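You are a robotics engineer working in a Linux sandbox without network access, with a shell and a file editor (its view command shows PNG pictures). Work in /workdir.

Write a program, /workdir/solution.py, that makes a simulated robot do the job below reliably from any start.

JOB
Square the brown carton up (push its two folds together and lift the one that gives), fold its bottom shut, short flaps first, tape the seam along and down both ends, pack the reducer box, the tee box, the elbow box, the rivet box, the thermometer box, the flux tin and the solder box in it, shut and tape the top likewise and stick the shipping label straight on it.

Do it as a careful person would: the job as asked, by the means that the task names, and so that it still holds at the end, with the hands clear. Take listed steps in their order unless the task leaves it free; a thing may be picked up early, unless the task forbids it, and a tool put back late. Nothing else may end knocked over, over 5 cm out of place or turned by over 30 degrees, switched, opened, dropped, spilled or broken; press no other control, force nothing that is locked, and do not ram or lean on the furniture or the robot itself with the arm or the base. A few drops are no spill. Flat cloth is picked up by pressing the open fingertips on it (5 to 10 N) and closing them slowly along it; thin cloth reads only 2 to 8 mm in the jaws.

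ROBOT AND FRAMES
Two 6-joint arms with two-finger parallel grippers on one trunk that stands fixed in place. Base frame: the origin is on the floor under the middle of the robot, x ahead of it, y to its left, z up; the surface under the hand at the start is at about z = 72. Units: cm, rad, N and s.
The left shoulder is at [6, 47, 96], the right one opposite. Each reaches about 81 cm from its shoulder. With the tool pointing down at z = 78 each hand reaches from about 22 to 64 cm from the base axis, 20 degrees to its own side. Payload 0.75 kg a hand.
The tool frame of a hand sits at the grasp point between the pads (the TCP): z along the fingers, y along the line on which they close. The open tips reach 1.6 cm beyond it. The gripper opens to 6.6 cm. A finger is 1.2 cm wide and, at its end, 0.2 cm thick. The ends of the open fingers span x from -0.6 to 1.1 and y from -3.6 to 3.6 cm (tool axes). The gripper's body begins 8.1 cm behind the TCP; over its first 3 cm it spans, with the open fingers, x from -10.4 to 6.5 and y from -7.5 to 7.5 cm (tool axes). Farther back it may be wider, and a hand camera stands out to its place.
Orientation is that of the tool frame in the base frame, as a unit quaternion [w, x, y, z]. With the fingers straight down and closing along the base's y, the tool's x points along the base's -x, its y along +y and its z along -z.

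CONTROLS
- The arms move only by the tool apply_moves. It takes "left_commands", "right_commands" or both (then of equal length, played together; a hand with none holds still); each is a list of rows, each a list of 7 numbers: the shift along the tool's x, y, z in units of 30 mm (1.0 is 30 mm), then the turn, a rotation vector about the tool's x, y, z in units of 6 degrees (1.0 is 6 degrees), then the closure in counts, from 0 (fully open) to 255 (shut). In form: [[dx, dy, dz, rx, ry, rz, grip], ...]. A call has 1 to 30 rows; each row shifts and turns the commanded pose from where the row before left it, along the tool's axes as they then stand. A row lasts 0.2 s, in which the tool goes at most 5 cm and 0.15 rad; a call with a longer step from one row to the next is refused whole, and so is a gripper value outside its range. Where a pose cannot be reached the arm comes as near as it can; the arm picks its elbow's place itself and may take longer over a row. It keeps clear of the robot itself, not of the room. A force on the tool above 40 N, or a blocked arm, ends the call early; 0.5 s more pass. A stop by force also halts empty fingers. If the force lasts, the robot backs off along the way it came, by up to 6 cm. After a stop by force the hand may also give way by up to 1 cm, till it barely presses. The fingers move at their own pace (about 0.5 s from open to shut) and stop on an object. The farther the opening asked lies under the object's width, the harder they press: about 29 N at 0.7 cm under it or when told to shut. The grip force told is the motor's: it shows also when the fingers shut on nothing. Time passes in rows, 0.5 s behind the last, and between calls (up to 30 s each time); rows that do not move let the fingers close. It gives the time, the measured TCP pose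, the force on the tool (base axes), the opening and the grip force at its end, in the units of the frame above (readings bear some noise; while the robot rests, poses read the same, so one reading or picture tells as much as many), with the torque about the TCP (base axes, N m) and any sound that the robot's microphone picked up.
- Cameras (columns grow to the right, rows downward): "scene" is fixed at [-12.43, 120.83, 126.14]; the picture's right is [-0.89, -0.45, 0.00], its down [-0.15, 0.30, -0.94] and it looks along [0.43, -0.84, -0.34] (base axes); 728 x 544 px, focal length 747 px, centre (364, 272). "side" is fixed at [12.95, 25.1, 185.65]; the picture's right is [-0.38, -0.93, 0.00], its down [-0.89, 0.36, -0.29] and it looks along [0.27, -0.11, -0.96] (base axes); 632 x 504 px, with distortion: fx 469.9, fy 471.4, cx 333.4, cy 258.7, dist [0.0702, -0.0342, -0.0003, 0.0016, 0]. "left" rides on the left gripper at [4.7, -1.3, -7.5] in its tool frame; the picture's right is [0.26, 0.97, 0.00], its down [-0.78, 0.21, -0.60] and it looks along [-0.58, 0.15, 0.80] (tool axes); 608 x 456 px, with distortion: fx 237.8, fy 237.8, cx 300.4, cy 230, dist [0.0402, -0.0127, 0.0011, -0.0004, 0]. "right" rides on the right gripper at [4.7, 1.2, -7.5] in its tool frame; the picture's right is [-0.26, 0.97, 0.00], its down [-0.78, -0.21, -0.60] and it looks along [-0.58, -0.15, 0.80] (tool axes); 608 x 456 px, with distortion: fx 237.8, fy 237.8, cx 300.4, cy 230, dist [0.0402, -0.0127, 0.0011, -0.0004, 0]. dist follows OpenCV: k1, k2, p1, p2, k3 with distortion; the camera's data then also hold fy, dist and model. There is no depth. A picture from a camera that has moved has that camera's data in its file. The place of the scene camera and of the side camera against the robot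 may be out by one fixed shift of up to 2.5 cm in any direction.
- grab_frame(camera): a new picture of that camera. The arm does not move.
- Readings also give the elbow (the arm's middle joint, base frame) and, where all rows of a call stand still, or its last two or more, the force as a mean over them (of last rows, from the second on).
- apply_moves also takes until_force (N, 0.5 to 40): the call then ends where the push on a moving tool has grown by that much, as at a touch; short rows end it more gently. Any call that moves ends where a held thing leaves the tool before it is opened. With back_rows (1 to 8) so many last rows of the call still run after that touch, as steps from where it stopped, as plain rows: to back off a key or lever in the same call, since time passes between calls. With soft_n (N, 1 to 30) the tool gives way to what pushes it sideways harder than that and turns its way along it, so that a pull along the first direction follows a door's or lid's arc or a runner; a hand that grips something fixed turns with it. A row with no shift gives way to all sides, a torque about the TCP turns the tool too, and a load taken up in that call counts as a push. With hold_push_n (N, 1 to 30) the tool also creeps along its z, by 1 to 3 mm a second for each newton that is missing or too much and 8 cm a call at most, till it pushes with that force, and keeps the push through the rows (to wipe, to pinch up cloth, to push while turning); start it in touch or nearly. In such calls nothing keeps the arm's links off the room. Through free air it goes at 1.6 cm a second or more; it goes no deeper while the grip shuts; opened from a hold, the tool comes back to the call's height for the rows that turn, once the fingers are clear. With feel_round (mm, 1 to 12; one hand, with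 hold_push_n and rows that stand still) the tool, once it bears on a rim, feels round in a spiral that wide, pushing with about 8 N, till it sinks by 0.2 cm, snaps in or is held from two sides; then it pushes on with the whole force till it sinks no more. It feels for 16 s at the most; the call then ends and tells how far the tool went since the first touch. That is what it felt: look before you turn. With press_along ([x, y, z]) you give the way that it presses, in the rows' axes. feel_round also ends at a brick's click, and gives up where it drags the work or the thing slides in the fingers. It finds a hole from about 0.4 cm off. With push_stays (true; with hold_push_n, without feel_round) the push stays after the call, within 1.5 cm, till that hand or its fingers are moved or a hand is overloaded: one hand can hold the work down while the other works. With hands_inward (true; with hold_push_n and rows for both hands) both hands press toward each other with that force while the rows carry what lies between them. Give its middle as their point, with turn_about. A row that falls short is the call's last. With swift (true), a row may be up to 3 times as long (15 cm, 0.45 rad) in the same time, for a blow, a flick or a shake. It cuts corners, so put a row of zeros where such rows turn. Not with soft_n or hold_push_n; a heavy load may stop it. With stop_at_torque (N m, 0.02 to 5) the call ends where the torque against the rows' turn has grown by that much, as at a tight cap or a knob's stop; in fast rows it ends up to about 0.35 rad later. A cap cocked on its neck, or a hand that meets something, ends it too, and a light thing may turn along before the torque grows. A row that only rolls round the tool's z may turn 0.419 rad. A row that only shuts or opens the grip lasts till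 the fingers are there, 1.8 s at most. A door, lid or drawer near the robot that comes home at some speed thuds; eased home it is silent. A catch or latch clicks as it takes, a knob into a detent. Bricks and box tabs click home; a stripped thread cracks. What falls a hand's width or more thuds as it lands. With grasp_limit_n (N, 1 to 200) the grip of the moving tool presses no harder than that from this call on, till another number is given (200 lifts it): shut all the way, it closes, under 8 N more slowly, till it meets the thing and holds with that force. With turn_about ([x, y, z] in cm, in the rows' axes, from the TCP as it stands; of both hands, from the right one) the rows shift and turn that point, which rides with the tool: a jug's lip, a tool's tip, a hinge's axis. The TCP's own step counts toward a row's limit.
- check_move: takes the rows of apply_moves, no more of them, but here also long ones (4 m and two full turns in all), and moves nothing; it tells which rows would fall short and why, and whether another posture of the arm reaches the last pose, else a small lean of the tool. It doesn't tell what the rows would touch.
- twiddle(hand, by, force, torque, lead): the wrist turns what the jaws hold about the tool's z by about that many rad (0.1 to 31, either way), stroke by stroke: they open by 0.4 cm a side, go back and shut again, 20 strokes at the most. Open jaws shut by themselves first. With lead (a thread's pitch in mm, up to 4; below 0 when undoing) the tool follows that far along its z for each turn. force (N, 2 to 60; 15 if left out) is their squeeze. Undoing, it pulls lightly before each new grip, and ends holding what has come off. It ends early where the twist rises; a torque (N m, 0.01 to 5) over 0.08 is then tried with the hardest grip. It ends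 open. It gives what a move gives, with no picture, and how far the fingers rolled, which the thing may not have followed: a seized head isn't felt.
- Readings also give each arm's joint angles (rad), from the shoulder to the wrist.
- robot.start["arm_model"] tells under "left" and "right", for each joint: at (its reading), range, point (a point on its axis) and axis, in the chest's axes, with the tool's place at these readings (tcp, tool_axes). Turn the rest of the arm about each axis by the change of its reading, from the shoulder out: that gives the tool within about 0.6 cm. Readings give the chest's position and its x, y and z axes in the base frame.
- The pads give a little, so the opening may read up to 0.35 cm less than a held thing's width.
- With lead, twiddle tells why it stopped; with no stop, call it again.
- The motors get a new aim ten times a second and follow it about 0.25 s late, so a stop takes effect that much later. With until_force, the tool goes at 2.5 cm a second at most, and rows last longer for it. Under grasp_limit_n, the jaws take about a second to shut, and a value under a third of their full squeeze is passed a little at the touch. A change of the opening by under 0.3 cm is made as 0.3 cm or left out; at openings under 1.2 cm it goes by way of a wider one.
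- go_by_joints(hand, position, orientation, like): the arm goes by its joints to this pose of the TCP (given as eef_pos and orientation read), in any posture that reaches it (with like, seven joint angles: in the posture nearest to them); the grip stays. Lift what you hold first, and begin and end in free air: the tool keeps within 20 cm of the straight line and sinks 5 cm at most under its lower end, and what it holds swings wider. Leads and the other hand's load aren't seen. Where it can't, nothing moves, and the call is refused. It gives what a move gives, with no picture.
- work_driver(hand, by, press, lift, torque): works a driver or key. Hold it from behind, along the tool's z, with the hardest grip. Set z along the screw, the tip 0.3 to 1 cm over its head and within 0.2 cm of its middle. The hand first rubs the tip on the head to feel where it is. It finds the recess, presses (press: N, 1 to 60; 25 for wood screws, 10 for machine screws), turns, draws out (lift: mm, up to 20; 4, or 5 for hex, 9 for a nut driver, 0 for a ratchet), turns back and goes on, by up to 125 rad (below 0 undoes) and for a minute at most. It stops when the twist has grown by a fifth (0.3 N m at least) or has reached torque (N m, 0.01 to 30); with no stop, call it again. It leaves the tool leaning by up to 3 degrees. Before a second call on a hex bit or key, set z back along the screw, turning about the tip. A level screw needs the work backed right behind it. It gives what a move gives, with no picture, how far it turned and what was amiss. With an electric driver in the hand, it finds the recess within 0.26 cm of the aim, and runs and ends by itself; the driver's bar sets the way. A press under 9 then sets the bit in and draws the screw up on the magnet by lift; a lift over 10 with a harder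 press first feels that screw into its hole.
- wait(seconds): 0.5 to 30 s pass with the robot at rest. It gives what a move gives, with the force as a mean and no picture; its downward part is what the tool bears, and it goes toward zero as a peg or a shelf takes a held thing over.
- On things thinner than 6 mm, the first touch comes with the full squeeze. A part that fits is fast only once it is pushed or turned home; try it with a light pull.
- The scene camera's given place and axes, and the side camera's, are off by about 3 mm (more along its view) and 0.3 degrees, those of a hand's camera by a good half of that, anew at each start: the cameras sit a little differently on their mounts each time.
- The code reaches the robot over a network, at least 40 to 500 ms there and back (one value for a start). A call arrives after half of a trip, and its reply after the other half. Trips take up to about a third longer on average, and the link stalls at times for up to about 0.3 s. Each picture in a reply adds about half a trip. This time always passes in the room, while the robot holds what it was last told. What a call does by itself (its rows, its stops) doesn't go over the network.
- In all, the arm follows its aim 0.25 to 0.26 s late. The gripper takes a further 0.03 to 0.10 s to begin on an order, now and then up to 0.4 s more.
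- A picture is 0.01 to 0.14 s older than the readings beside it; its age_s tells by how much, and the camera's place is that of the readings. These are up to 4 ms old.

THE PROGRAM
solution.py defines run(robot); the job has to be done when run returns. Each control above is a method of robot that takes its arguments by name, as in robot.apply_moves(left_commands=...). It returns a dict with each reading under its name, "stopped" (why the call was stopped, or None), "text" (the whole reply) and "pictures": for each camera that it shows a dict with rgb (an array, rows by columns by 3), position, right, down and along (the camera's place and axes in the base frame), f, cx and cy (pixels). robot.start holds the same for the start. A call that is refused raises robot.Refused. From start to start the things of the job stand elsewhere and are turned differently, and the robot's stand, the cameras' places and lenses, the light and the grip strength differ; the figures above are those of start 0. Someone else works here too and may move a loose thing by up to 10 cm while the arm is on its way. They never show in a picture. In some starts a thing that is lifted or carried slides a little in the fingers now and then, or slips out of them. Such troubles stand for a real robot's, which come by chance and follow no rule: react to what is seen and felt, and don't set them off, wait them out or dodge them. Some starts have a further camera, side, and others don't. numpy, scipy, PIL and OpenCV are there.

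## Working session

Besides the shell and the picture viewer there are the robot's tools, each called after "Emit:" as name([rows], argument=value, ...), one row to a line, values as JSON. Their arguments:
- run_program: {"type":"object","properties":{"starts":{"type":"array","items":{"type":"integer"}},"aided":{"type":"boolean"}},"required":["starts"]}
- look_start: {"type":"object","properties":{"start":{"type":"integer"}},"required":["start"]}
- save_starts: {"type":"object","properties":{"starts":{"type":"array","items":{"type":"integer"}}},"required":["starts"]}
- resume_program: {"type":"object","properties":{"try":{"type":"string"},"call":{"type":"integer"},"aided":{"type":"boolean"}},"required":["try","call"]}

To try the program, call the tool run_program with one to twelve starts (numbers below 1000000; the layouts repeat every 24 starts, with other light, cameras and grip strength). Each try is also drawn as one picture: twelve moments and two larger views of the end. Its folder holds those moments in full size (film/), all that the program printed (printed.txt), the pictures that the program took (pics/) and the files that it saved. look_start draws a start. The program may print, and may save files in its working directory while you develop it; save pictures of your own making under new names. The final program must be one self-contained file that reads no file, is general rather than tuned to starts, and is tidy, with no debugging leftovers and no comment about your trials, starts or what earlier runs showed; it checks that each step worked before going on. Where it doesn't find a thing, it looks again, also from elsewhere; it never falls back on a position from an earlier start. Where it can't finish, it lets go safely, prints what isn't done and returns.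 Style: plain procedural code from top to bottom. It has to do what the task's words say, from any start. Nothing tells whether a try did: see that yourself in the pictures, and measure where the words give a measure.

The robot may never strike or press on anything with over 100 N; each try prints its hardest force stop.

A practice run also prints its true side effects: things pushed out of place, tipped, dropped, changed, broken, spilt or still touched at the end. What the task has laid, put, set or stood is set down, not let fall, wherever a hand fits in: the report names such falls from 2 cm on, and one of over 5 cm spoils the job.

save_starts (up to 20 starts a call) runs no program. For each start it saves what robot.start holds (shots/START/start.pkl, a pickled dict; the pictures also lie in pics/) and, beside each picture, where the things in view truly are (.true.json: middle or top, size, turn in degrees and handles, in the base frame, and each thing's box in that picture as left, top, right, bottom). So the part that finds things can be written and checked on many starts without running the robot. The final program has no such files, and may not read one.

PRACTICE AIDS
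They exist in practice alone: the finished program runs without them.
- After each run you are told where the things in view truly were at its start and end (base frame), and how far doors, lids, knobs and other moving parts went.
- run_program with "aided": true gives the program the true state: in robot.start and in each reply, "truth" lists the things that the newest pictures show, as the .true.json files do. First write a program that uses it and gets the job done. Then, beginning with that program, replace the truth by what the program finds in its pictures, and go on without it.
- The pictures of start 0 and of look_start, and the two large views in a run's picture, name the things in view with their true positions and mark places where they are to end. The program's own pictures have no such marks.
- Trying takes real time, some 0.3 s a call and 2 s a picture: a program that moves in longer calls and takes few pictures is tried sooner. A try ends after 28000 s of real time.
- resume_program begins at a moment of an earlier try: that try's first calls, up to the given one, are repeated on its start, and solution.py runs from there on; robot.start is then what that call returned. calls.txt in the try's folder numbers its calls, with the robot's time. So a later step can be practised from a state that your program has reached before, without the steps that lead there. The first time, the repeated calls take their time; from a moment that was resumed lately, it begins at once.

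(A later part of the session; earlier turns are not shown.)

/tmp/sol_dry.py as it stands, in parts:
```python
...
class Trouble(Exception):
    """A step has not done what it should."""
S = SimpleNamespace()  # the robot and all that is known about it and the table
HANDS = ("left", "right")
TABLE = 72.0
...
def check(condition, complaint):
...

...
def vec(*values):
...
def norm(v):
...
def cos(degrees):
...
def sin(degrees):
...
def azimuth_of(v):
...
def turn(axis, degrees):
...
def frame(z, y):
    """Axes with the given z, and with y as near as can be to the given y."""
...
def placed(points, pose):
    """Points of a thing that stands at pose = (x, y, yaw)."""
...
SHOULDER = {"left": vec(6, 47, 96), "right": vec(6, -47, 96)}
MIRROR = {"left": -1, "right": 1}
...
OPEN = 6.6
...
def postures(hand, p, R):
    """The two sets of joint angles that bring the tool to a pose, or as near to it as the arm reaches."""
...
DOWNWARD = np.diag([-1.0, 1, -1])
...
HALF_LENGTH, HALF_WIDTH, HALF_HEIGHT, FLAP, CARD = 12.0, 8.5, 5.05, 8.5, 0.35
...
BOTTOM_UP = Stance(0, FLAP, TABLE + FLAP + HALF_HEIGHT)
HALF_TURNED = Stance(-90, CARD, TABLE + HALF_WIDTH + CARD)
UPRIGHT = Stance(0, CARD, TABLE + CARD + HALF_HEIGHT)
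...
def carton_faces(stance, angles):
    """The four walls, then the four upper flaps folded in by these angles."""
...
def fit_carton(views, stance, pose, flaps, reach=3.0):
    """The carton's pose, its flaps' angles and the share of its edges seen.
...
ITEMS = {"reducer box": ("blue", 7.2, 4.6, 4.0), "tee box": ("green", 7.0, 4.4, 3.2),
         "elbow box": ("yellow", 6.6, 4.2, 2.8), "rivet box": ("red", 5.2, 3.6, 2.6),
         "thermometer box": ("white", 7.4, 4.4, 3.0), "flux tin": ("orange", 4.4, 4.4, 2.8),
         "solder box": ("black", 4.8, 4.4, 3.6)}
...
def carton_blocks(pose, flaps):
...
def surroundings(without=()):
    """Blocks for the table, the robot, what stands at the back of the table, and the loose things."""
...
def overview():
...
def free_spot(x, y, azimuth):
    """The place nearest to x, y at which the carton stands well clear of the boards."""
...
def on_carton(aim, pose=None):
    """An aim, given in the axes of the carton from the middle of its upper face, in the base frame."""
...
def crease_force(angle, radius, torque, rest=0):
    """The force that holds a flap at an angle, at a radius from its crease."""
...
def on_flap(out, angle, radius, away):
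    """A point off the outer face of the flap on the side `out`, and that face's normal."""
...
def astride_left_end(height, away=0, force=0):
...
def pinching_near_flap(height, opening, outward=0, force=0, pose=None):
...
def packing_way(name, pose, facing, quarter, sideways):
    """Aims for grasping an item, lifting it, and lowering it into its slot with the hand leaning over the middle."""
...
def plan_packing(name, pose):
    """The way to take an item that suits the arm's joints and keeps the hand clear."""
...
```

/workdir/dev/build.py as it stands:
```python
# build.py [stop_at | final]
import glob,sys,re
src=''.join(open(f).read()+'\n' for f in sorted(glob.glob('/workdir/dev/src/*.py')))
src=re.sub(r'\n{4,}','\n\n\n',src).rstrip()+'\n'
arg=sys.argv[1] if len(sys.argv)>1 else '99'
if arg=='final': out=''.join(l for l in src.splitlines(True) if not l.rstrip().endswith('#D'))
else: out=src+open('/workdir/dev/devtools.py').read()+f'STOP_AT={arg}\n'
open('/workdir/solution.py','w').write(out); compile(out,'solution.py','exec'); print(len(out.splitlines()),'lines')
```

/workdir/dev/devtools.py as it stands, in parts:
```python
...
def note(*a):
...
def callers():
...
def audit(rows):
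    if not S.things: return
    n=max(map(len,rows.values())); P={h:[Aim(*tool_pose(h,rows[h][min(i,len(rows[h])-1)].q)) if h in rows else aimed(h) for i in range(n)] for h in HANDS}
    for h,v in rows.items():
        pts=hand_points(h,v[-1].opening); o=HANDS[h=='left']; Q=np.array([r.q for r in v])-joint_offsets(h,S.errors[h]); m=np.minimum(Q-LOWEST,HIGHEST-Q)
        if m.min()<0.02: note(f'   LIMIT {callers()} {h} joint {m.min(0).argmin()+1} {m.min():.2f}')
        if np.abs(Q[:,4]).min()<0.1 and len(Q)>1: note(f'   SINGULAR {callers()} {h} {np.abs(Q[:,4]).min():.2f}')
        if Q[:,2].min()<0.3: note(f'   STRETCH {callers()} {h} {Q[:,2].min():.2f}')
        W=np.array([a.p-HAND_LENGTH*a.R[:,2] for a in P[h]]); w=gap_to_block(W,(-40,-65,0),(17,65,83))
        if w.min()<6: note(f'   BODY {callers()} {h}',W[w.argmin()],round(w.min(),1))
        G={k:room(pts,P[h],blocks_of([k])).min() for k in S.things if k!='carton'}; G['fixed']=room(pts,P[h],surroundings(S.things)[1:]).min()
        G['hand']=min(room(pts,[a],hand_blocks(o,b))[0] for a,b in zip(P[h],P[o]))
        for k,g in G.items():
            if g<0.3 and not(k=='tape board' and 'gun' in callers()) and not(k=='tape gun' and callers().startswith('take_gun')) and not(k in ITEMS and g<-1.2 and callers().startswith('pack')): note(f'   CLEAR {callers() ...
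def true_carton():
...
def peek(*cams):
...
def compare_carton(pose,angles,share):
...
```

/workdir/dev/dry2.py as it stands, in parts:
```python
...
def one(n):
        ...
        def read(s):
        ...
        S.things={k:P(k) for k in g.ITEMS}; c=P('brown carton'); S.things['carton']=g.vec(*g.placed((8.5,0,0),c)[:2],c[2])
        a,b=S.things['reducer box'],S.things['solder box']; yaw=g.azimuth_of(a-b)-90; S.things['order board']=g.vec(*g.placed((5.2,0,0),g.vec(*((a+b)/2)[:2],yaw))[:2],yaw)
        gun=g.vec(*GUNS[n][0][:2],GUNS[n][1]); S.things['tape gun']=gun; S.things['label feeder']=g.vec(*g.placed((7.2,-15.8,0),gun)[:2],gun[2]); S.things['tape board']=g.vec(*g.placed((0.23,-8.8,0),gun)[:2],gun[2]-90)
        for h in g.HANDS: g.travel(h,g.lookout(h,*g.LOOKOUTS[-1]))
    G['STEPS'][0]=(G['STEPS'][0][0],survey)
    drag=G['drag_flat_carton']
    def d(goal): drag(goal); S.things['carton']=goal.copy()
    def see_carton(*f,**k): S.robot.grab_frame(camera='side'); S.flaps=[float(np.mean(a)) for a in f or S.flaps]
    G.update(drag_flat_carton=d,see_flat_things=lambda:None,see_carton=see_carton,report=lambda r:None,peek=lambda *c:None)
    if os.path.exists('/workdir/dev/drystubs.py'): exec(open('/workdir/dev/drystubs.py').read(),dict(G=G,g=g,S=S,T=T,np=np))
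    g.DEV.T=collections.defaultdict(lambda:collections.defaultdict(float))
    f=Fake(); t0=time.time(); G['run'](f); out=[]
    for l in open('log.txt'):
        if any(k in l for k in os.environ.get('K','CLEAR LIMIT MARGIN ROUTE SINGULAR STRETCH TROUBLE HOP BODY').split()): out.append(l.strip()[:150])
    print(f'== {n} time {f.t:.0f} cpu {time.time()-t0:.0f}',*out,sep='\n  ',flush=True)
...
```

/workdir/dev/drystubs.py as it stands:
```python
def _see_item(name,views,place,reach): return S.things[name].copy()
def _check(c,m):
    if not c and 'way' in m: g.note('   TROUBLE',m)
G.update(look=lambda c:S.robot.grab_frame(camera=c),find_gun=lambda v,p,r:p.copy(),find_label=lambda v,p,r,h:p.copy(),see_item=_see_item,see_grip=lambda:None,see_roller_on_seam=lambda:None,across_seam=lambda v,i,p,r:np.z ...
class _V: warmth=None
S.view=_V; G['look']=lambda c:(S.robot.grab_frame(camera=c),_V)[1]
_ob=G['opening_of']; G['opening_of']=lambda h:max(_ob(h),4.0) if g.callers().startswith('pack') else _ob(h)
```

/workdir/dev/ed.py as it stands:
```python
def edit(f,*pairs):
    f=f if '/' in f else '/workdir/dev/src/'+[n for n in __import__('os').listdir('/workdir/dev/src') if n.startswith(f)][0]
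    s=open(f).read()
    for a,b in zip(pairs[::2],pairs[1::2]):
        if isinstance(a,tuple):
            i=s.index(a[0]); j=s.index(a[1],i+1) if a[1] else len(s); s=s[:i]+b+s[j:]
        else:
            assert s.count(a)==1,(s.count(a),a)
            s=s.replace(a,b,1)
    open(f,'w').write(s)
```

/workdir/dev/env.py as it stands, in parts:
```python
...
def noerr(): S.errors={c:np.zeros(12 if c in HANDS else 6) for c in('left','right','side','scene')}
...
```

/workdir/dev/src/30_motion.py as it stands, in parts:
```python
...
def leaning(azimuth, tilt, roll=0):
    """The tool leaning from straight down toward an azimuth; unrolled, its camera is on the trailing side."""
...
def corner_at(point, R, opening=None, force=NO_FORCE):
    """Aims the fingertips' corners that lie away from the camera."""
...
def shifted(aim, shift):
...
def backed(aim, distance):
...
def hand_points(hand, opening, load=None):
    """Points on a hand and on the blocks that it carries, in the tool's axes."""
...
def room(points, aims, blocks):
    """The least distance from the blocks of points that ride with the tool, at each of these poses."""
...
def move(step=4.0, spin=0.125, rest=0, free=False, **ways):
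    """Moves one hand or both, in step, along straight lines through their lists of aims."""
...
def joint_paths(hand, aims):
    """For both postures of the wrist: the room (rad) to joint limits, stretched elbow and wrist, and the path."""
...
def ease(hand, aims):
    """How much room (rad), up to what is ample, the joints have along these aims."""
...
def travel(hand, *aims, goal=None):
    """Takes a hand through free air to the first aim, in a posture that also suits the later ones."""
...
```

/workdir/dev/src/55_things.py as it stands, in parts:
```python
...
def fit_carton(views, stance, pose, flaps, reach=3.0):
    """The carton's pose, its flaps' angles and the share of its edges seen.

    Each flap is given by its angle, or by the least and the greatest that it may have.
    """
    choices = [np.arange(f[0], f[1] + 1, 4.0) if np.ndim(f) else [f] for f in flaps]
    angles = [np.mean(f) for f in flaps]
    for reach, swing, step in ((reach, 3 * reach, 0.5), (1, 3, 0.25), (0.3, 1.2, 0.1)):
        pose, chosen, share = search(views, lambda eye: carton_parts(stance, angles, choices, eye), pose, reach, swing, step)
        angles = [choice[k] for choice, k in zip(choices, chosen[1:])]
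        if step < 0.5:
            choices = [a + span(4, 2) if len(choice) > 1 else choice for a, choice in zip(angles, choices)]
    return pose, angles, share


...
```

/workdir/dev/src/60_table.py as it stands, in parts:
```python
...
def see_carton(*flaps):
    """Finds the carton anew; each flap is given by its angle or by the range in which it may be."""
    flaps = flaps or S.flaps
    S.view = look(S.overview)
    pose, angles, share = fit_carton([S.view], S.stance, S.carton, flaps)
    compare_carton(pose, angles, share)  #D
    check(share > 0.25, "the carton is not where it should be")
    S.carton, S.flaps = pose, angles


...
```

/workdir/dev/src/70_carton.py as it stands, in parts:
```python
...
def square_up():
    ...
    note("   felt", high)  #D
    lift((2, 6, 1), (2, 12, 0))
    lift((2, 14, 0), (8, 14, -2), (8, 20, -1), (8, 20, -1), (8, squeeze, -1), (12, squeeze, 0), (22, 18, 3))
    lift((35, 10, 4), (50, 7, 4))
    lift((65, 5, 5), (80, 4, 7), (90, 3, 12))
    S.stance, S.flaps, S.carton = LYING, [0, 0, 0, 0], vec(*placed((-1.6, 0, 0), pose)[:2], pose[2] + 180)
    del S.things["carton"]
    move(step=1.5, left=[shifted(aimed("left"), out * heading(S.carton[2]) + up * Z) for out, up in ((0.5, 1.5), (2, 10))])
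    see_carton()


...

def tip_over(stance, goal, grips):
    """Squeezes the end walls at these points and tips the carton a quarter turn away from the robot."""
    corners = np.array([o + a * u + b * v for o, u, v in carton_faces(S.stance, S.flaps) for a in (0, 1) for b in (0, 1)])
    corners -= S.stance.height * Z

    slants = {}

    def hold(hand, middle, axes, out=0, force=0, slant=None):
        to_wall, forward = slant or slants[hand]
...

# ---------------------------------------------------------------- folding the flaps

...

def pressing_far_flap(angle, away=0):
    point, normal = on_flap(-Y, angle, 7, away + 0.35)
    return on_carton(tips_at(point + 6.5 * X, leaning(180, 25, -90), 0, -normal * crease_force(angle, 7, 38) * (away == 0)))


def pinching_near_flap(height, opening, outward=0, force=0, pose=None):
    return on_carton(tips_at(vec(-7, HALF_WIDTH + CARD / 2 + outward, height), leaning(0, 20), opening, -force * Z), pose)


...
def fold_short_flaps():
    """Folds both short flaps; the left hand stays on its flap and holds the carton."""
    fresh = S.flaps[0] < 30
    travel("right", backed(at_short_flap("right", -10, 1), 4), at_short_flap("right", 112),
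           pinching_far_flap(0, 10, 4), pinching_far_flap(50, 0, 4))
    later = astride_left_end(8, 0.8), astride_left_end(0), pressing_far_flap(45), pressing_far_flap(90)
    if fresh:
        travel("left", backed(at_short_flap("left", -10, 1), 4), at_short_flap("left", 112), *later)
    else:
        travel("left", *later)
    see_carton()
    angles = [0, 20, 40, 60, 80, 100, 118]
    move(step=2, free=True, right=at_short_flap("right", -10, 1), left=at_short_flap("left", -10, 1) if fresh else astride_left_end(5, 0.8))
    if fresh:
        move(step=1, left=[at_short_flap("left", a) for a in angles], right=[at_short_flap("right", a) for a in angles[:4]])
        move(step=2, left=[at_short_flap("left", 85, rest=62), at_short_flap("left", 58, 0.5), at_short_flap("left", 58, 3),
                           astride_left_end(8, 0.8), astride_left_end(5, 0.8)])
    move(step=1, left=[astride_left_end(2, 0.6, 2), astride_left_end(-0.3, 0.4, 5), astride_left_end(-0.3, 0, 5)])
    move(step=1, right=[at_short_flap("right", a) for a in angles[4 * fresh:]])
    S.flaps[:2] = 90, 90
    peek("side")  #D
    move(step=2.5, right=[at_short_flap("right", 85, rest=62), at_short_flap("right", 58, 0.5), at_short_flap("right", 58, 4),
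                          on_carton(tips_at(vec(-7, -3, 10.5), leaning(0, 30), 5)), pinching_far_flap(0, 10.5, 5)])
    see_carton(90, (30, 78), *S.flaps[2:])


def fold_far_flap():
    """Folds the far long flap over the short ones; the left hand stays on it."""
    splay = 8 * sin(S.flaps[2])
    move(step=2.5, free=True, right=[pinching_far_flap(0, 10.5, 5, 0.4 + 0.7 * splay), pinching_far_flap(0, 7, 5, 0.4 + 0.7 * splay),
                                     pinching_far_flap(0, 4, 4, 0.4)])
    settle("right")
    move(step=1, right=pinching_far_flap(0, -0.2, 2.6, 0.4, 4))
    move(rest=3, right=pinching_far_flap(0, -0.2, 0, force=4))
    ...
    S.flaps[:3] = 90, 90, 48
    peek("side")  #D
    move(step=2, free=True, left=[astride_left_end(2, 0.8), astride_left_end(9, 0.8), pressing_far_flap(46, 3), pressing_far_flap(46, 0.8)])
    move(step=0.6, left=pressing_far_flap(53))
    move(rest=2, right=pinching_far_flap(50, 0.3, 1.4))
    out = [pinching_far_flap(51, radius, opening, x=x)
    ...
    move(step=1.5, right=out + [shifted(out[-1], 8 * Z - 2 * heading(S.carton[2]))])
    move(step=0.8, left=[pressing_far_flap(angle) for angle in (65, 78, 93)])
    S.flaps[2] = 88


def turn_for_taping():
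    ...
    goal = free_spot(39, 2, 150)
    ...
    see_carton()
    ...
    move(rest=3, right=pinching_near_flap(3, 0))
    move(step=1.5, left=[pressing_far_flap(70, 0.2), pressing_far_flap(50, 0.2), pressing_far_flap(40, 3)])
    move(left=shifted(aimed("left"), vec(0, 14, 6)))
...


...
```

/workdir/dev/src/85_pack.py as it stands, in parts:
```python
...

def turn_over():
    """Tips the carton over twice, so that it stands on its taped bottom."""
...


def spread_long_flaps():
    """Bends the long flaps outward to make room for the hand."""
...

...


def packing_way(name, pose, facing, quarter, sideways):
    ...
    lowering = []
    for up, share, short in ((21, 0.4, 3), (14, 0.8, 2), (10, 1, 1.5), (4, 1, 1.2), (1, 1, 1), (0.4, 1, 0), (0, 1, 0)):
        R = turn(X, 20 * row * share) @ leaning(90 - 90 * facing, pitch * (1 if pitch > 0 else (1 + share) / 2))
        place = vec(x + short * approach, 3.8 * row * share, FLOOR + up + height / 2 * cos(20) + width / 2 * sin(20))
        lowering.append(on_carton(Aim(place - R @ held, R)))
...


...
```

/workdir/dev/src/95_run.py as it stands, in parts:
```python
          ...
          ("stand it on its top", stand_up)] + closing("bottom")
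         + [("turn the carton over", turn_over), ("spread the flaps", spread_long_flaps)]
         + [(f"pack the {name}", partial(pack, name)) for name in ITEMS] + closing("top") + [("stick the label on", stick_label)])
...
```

```bash
cd /workdir; cut -c1-210 runs/069_start8/log.txt | sed -n 7,26p; ls runs/069_start8/v/*.png | xargs -n1 basename | tr '\n' ' '; python3 - <<'E'
from PIL import Image
import glob
fs=sorted(glob.glob('/workdir/runs/069_start8/v/*.png'))[1:7]
W=Image.new('RGB',(1350,680))
for i,f in enumerate(fs):
    im=Image.open(f); im=im.crop((200,130,560,400)) if 'scene' in f else im.rotate(180)
    W.paste(im.resize((450,340),Image.LANCZOS),((i%3)*450,(i//3)*340))
W.save('/tmp/m.png')
E
```

```text
[57 135] tip_over:1355 r p[39 -24.2 88.7] d[-0.4 -0.2 -0.6] a1 F[2 -0 3] o3.00
[58] SEEN tip_over:1356 [42.1 -6.7 88.9] [55 0 0 0] 0.86 moved [-0.2 0 0.6] err [0.5 0.1 -0.1] z 80.9 left b=56 left wall=87
[59 137] tip_over:1358 l p[40.2 9.6 80.4] d[0.3 0.4 0.1] a1 F[-2 3 3] o3.00 r p[39.4 -22.5 82 ] d[0 0.1 -0.3] a0 F[-3 -0 4] o3.00
[60 140] tip_over:1359 l p[39.4 6.8 80.4] d[-0.4 -0.5 0 ] a1 F[-3 10 6] o2.98 r p[39.3 -20.4 82.1] d[-0.2 0.2 -0.2] a1 F[-3 -9 1] o3.01
squeeze -0.7026151709380765
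[61 141] tip_over:1362 l p[37.3 9.5 81 ] d[-0.7 -0.5 -0.6] a2 F[3 1 -7] o2.98 r p[37.8 -17.6 83 ] d[-0.4 0.2 -0.4] a2 F[-1 -7 -2] o3.00
[62] truth (array([39.9, -4 , 81.7]), 91.0) left b=56 left wall=87
1
[64] truth (array([39.9, -4 , 81.7]), 91.0) left b=56 left wall=87
[65 145] tip_over:1362 l p[37.1 10.5 88.1] d[-0.5 -0.5 -0.4] a1 F[1 7 -5] o3.00 r p[38.2 -16.4 89.9] d[-0.4 0.5 -0.2] a1 F[-0 -7 -5] o3.00
[66] truth (array([39.6, -3.3, 86.2]), 91.0) left b=56 left wall=82
19
[67 148] tip_over:1362 l p[37.6 11.3 91.4] d[-0.2 -0.6 0 ] a2 F[-6 12 -0] o3.00 r p[39.5 -15.5 92.4] d[0 0.4 0.2] a0 F[-4 -10 0] o3.00
[68] truth (array([39.6, -2.4, 88.5]), 94.0) left b=56 left wall=82
30
[69 151] tip_over:1362 l p[38.2 12.2 88.1] d[-0.3 -0.7 0.1] a2 F[-1 9 1] o3.00 r p[40.2 -14.7 87.9] d[-0.2 0.2 0 ] a0 F[-2 -10 2] o3.00
[70] truth (array([40.2, -1.2, 85.4]), 95.0) left b=56 left wall=82
17
squeeze -0.9005996360862465
[71 153] tip_over:1366 l p[38.6 15.5 87.8] d[0 0.1 -0.2] a1 F[6 -4 -4] o3.00 r p[40.2 -17.7 87.2] d[-0.2 -0.2 -0.6] a1 F[6 3 -4] o3.00
058_side.png 062_scene.png 063_left.png 064_right.png 066_scene.png 068_scene.png 070_scene.png 073_side.png 
```

View /tmp/m.png

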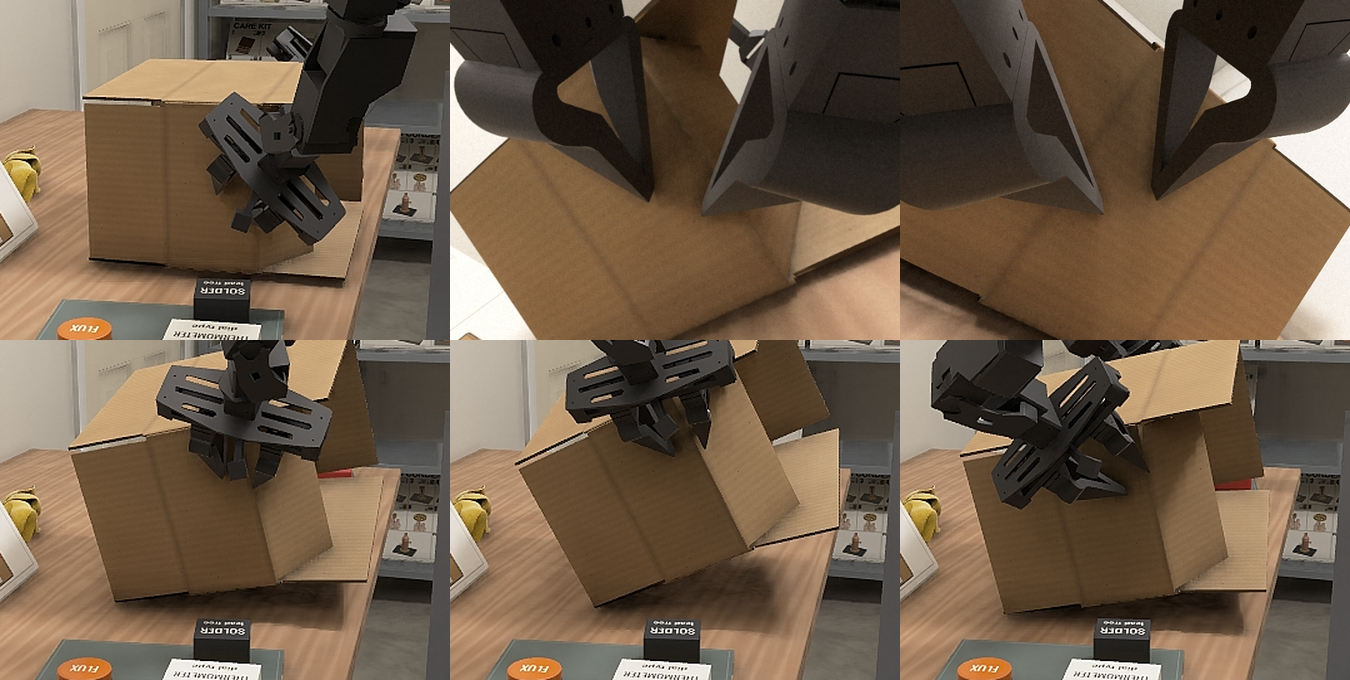

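```bash
cd /workdir/dev; python3 - <<'E'
exec(open('ed.py').read())
edit('70',('def tip_over','# ---------------------------------------------------------------- folding the flaps'),'''def carry_round(stance, goal, grips):
    """Squeezes the end walls at these points and turns the carton a quarter turn away from the robot."""
    corners = np.array([o + a * u + b * v for o, u, v in carton_faces(S.stance, S.flaps) for a in (0, 1) for b in (0, 1)])
    corners -= S.stance.height * Z
    slants = {}

    def hold(hand, middle, axes, out=0, force=0, slant=None):
        to_wall, forward = slant or slants[hand]
        inward, pointing = MIRROR[hand] * X, -Y * sin(forward) - Z * cos(forward)
        R = frame(sin(to_wall) * inward + cos(to_wall) * pointing, np.cross(inward, pointing))
        point = vec(0, *grips[hand]) - (HALF_LENGTH + CARD + out) * inward
        return corner_at(middle + axes @ point, axes @ R, 3.8, force * axes @ inward)

    def standing(up=0):
        return vec(*S.carton[:2], S.stance.height + up), turn(Z, S.carton[2])

    def path():
        half = (S.carton + goal) / 2
        steps = [standing(1.5)]
        for angle in range(0, 91, 15):
            height = TABLE + 2 - (corners @ turn(X, angle).T)[:, 2].min()
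            steps.append((vec(*(half + (goal - half) * angle / 90)[:2], height), turn(Z, goal[2]) @ turn(X, angle)))
        return steps + [(vec(*goal[:2], stance.height - 0.1), steps[-1][1])]

    def whole_way(hand, slant=None):
        return [hold(hand, *standing(7), 3.5, slant=slant)] + [hold(hand, *step, slant=slant) for step in path()]

    def merit(hand, slant):
        aims = whole_way(hand, slant)
        free = room(hand_points(hand, 3.8), aims + [shifted(aims[0], -7 * Z)], surroundings()).min()
        return min(ease(hand, aims), 0.3) + 0.1 * min(free, 1.5) - 0.003 * norm(vec(*slant) - (53, 45))

    for hand in HANDS:
        slants[hand] = max(itertools.product((50, 54, 60), (45, 35, 55, 25)), key=partial(merit, hand))
        note("   slant", hand, slants[hand], round(merit(hand, slants[hand]), 2))  #D
        travel(hand, *whole_way(hand))
    see_carton()
    move(free=True, **{hand: hold(hand, *standing(), 2) for hand in HANDS})
    move(step=0.7, **{hand: [hold(hand, *standing(), 0.5), hold(hand, *standing(), 0, 12)] for hand in HANDS})
    move(step=1.7, spin=0.1, **{hand: [hold(hand, *step, 0, 12) for step in path()] for hand in HANDS})
    middle, axes = path()[-1]
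    move(step=1, **{hand: hold(hand, middle, axes, 2.5) for hand in HANDS})
    move(**{hand: hold(hand, middle + 9 * Z, axes, 5) for hand in HANDS})


def tip_over(stance, flaps, goal, grips):
    """Tips the carton into the next stance, in which its upper flaps are as given."""
    for _ in range(3):
        carry_round(stance, goal, grips)
        views = overview()
        before, after = fit_carton(views, S.stance, goal, S.flaps, 5), fit_carton(views, stance, goal, flaps, 5)
        S.carton = before[0]
        note("   tipped?", round(before[2], 2), round(after[2], 2))  #D
        if after[2] > before[2]:
            S.stance, S.carton, S.flaps = stance, *after[:2]
            compare_carton(*after)  #D
            return
    raise Trouble("the carton does not tip over")


def stand_up():
    tip_over(BOTTOM_UP, ((40, 68), 0, 0, 0), free_spot(39, -1, 90), {"left": (2, -1), "right": (2, 1)})


''',
('def pressing_far_flap','def pinching_near_flap'),'''def pressing_far_flap(angle, away=0):
    """One left fingertip on the far flap, and the other past its edge, where it keeps the carton from sliding."""
    point, normal = on_flap(-Y, angle, 5.6, away + 0.1)
    force = -normal * crease_force(angle, 5.6, 38) * (away == 0)
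    return on_carton(corner_at(point + vec(7, 1.9, 0), leaning(180, 20), 3.6, force))


''',
'''    move(step=2, free=True, left=[astride_left_end(2, 0.8), astride_left_end(9, 0.8), pressing_far_flap(46, 3), pressing_far_flap(46, 0.8)])
    move(step=0.6, left=pressing_far_flap(53))
''','''    move(step=2, free=True, left=[astride_left_end(2, 0.8), astride_left_end(9, 0.8), shifted(pressing_far_flap(46, 0.3), 5 * Z)])
    move(step=0.7, left=[pressing_far_flap(46, 0.3), pressing_far_flap(54)])
''',
'''    move(step=0.8, left=[pressing_far_flap(angle) for angle in (65, 78, 93)])
''','''    peek("side")  #D
    move(step=0.8, left=[pressing_far_flap(angle) for angle in (65, 78, 93)])
''',
'''    see_carton()
    move(free=True, right=[pinching_near_flap(10''','''    see_carton(88, 88, (20, 92), S.flaps[3])
    check(S.flaps[2] > 60, "the far flap is not folded")
    move(free=True, right=[pinching_near_flap(10''',
"pressing_far_flap(50, 0.2), pressing_far_flap(40, 3)])","pressing_far_flap(50, 0.2), shifted(pressing_far_flap(45, 0.2), 5 * Z)])")
edit('85',('def turn_over','def spread_long'),'''def tip_onto_side():
    tip_over(HALF_TURNED, [0] * 4, free_spot(43, 2, 90), {"left": (0, 0), "right": (0, 0)})


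def tip_upright():
    tip_over(UPRIGHT, [0] * 4, free_spot(37, 3, 90), {"left": (2.5, 0), "right": (2.5, 0)})


''')
edit('95','[("turn the carton over", turn_over), ','[("tip the carton onto its side", tip_onto_side), ("stand it on its bottom", tip_upright),\n            ')
edit('60','''    compare_carton(pose, angles, share)  #D
''','''    if share < 0.45 or norm(pose[:2] - S.carton[:2]) > 2.8:
        pose, angles, share = max((pose, angles, share), fit_carton([S.view], S.stance, S.carton, flaps, 11), key=lambda fit: fit[2])
    compare_carton(pose, angles, share)  #D
''')
edit('55',"in ((reach, 3 * reach, 0.5), (1, 3, 0.25)","in ((reach, 3 + 2 * reach, 0.4 + reach / 30), (1, 3, 0.25)")
edit('/workdir/dev/dry2.py',"G.update(drag_flat_carton=d,","def fit_carton(v,st,p,f,r=3): return p.copy(),[float(np.mean(a)) for a in f],0.5+0.1*(st!=S.stance)\n    G.update(fit_carton=fit_carton,drag_flat_carton=d,")
edit('/workdir/dev/devtools.py',"if g<0.3 and not(","if g<0.3 and not(k=='fixed' and S.arm[h].load and g>-4.5) and not(k=='label feeder' and g>-0.2 and 'label' in callers()) and not(")
E
python3 build.py; export OMP_NUM_THREADS=1 K="CLEAR LIMIT MARGIN ROUTE SINGULAR STRETCH TROUBLE BODY slant"; python3 dry2.py 8 2 | cut -c1-120; python3 - <<'E'
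import pickle
L=pickle.load(open('/workdir/dev/layouts.pkl','rb'))
for n in (19,5,15): print(n,[(k.split()[0],[round(v) for v in t['centre'][:2]],t['yaw']) for k,t in L[n].items() if 'box' in k or 'tin' in k])
E
```

```text
2082 lines
== 8 time 860 cpu 11
  slant left (50, 35) 0.42
  slant right (54, 45) 0.45
  slant left (50, 35) 0.33
  slant right (50, 55) 0.17
  MARGIN right 0.05 [0.4 1.2 0.5 -2 -1.6 0.4] [0.4 0.3 0.5 -2 -1.6 -0.9] [0.7 1.2 2.3 -0.4 -0.5 1.7]
  slant left (54, 45) 0.44
  slant right (54, 45) 0.45
== 2 time 869 cpu 12
  CLEAR square_up:1236 left reducer box 0.2
  CLEAR square_up:1237 left reducer box 0.2
  CLEAR lift:1227 left reducer box 0.2
  CLEAR lift:1227 left reducer box 0.2
  CLEAR lift:1227 left reducer box 0.0
  slant left (50, 35) 0.38
  slant right (54, 45) 0.45
  STRETCH fold_near_flap:1515 right 0.23
  MARGIN right 0.11 [0.5 0.6 1.5 -2.9 -1 0.4] [0.1 0.3 1.3 -2.9 -1.5 -1.8] [1.6 0.9 1.7 0.9 -0.4 1.1]
  slant left (50, 35) 0.33
  slant right (50, 55) 0.05
  MARGIN right -0.07 [0.4 1.3 0.2 -1.9 -1.6 0.5] [0.4 0.3 0.2 -2 -1.6 -0.9] [0.7 1.3 2.2 -0.4 -0.5 1.7]
  LIMIT carry_round:1356 right joint 2 -0.07
  STRETCH carry_round:1356 right 0.23
  LIMIT carry_round:1358 right joint 2 -0.09
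  LIMIT carry_round:1359 right joint 2 -0.06
  slant left (54, 45) 0.45
  slant right (50, 55) 0.35
  MARGIN right 0.11 [0.5 0.6 1.5 -2.9 -1 0.4] [0.1 0.4 1.3 -2.9 -1.5 -1.6] [1.6 0.9 1.8 0.8 -0.6 0.8]
19 [('reducer', [60, 34], 175.0), ('tee', [50, 35], 170.0), ('elbow', [61, 42], 174.0), ('rivet', [51, 43], 177.0), ('thermometer', [62, 50], 171.0), ('flux', [52, 51], 173.0), ('solder', [63, 57], 176.0)]
5 [('reducer', [40, 51], 8.0), ('tee', [50, 52], 3.0), ('elbow', [40, 43], 7.0), ('rivet', [51, 44], 10.0), ('thermometer', [41, 35], 4.0), ('flux', [52, 36], 6.0), ('solder', [42, 27], 9.0)]
15 [('reducer', [40, 29], 103.0), ('tee', [38, 39], 98.0), ('elbow', [47, 30], 102.0), ('rivet', [45, 41], 105.0), ('thermometer', [55, 32], 99.0), ('flux', [53, 42], 101.0), ('solder', [63, 34], 104.0)]
```

```bash
cd /workdir/dev; python3 - <<'E'
exec(open('ed.py').read())
edit('85','{"left": (0, 0), "right": (0, 0)}','{"left": (4.5, -1), "right": (4.5, -1)}',
'''    for up, share, short in ((21, 0.4, 3), (14, 0.8, 2), (10, 1, 1.5), (4, 1, 1.2), (1, 1, 1), (0.4, 1, 0), (0, 1, 0)):
        R = turn(X, 20 * row * share) @ leaning(90 - 90 * facing, pitch * (1 if pitch > 0 else (1 + share) / 2))
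''','''    for up, share, short in ((21, 0.3, 3), (14, 0.6, 2.2), (9, 0.9, 1.6), (4, 1, 1.2), (1, 1, 1), (0.4, 1, 0), (0, 1, 0)):
        R = turn(X, 20 * row * share) @ leaning(90 - 90 * facing, pitch * (share if x > 0 else 1))
''')
E
cat > packtest.py <<'E'
exec(open('/workdir/dev/env.py').read()); noerr()
L=pickle.load(open('/workdir/dev/layouts.pkl','rb')); GUNS=pickle.load(open('/workdir/dev/guns.pkl','rb'))
def note(*a): pass
def setup(n):
    T=L[n]; P=lambda k,d=0:vec(*T[k]['centre'][:2],T[k]['yaw']+d)
    S.things={k:P(k) for k in ITEMS}
    a,b=S.things['reducer box'],S.things['solder box']; yaw=azimuth_of(a-b)-90; S.things['order board']=vec(*placed((5.2,0,0),vec(*((a+b)/2)[:2],yaw))[:2],yaw)
    gun=vec(*GUNS[n][0][:2],GUNS[n][1]); S.things['tape gun']=gun; S.things['label feeder']=vec(*placed((7.2,-15.8,0),gun)[:2],gun[2]); S.things['tape board']=vec(*placed((0.23,-8.8,0),gun)[:2],gun[2]-90)
    S.arm={h:SimpleNamespace(opening=OPEN,load=[],q=postures(h,SHOULDER[h]+vec(32,0,0),DOWNWARD)[0]) for h in HANDS}
if __name__=='__main__':
  y=float(sys.argv[1])
  for n in range(24):
    setup(n); S.stance,S.carton,S.flaps=UPRIGHT,free_spot(37,y,90),[0,0,-10,-10]; out=[]
    for name in ITEMS:
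        pose=S.things[name]; c=plan_packing(name,pose); grasp,low,_=packing_way(name,pose,*c)
        m,path=max(joint_paths('left',[grasp,shifted(grasp,21*Z)]+low),key=lambda w:w[0]); S.arm['left'].q=path[-1]
        bl=surroundings([name,'order board'])[1:]+carton_blocks(S.carton,S.flaps); pts=hand_points('left',grasp.opening)
        f=room(pts,[grasp,backed(grasp,4),shifted(grasp,12*Z)],bl).min(); f2=room(pts,low,bl).min()
        if m<0.15 or f<0.8 or f2<0.4 or path[0][4]<0: out.append(f'{name[:3]}{c} m{m:.2f} f{f:.1f} {f2:.1f} {"FLIP"*int(path[0][4]<0)}')
        del S.things[name]
    print(n,S.carton[:2],*out)
E
export OMP_NUM_THREADS=1; python3 packtest.py 3 > /tmp/p1 & python3 packtest.py 7 > /tmp/p2; wait; cut -c1-250 /tmp/p1; cut -c1-250 /tmp/p2
```

```text
0 [37.  3.] riv(1, 0, 0) m0.16 f1.6 -0.1 
1 [37.  3.] riv(-1, 0, 0) m0.22 f1.2 -0.0 
2 [37.  3.] riv(-1, 2, 0) m0.22 f1.7 -0.0 
3 [37.  3.] riv(-1, 2, 0) m0.22 f1.6 -0.0 
4 [37.  3.] riv(-1, 2, 0) m0.22 f1.6 -0.0 
5 [37.  3.] tee(1, 0, 12) m0.18 f1.3 0.2  riv(-1, 0, 0) m0.17 f1.1 -0.0 
6 [37.  3.] riv(-1, 0, 0) m0.22 f1.2 -0.0 
7 [37.  3.] tee(-1, 0, 0) m0.31 f0.5 0.6  riv(-1, 0, 0) m0.22 f1.2 -0.0 
8 [37.  2.] riv(-1, 0, 0) m0.20 f1.2 -0.0  the(-1, 2, 0) m0.14 f1.2 0.6 
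9 [37.  3.] riv(-1, 0, 0) m0.22 f1.1 -0.0 
10 [37.   3.5] riv(-1, 0, 0) m0.24 f1.2 -0.0 
11 [37.  3.] red(1, 2, -12) m0.21 f0.7 0.7  riv(-1, 2, 0) m0.19 f1.4 -0.0 
12 [37.  3.] riv(-1, 2, 0) m0.22 f1.6 -0.0 
13 [37.  3.] riv(-1, 2, 0) m0.22 f1.7 -0.0 
14 [37.  3.] tee(1, 2, 0) m0.18 f1.3 0.2  riv(-1, 2, 0) m0.22 f1.6 -0.0 
15 [37.  3.] riv(-1, 2, 0) m0.22 f1.6 -0.0 
16 [37.  3.] riv(-1, 0, 0) m0.22 f1.2 -0.0 
17 [37.  3.] riv(1, 2, 0) m0.16 f1.3 -0.1 
18 [37.  3.] riv(-1, 2, 0) m0.22 f1.7 -0.0 
19 [37.  3.] riv(1, 2, 0) m0.16 f1.2 -0.1  the(1, 2, 0) m0.05 f0.7 0.1 
20 [37.  3.] riv(1, 2, 0) m0.16 f1.2 -0.1 
21 [37.  2.] riv(-1, 2, 0) m0.20 f1.6 -0.0  the(-1, 2, 0) m0.14 f1.2 0.6 
22 [37.  3.] riv(1, 2, 0) m0.16 f1.3 -0.1 
23 [37.  3.] tee(1, 0, 0) m0.18 f1.8 0.2  riv(1, 0, 0) m0.16 f1.3 -0.1  the(-1, 0, 0) m0.17 f0.8 0.6 
0 [37.   5.5] riv(1, 0, 0) m0.24 f1.6 -0.1 
1 [37.  7.] riv(1, 2, 0) m0.28 f1.3 -0.1 
2 [37.  7.] riv(1, 2, 0) m0.28 f1.3 -0.1 
3 [37.  7.] riv(1, 2, 0) m0.28 f1.2 -0.1 
4 [37.  7.] riv(-1, 2, 0) m0.32 f1.6 -0.0 
5 [37.  7.] tee(1, 0, 0) m0.07 f1.9 0.2  riv(-1, 0, 0) m0.17 f1.1 -0.0 
6 [37.  7.] riv(1, 2, 0) m0.28 f1.2 -0.1 
7 [37.  7.] tee(-1, 0, 0) m0.33 f0.5 0.6  riv(1, 0, 0) m0.28 f1.7 -0.1 
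8 [37.  2.] riv(-1, 0, 0) m0.20 f1.2 -0.0  the(-1, 2, 0) m0.14 f1.2 0.6 
9 [37.  7.] riv(-1, 0, 0) m0.32 f1.1 -0.0 
10 [37.  7.] riv(1, 0, 0) m0.28 f1.6 -0.1 
11 [37.  6.] red(1, 2, -12) m0.21 f0.7 0.7  riv(-1, 0, 12) m0.30 f0.7 -0.0 
12 [37.  7.] riv(-1, 2, 0) m0.32 f1.6 -0.0  the(-1, 0, 0) m0.30 f0.8 0.6 
13 [37.  7.] riv(1, 2, 0) m0.28 f1.2 -0.1 
14 [37.  7.] tee(-1, 0, 0) m0.34 f-0.2 0.6  riv(-1, 0, 0) m0.32 f1.2 -0.0 
15 [37.  7.] riv(1, 2, 0) m0.28 f1.2 -0.1 
16 [37.  7.] riv(-1, 0, 0) m0.32 f1.2 -0.0 
17 [37.  7.] riv(1, 2, 0) m0.28 f1.3 -0.1 
18 [37.  7.] riv(-1, 2, 0) m0.32 f1.7 -0.0 
19 [37.  7.] riv(1, 2, 0) m0.28 f1.2 -0.1  the(1, 2, 0) m0.21 f0.7 0.1 
20 [37.  7.] riv(1, 2, 0) m0.28 f1.2 -0.1 
21 [37.  2.] riv(-1, 2, 0) m0.20 f1.6 -0.0  the(-1, 2, 0) m0.14 f1.2 0.6 
22 [37.  6.] riv(1, 2, 0) m0.25 f1.3 -0.1 
23 [37.  7.] tee(1, 0, 0) m0.14 f1.8 0.2  riv(1, 2, 0) m0.28 f1.2 -0.1  the(-1, 0, 0) m0.30 f0.8 0.6 
```

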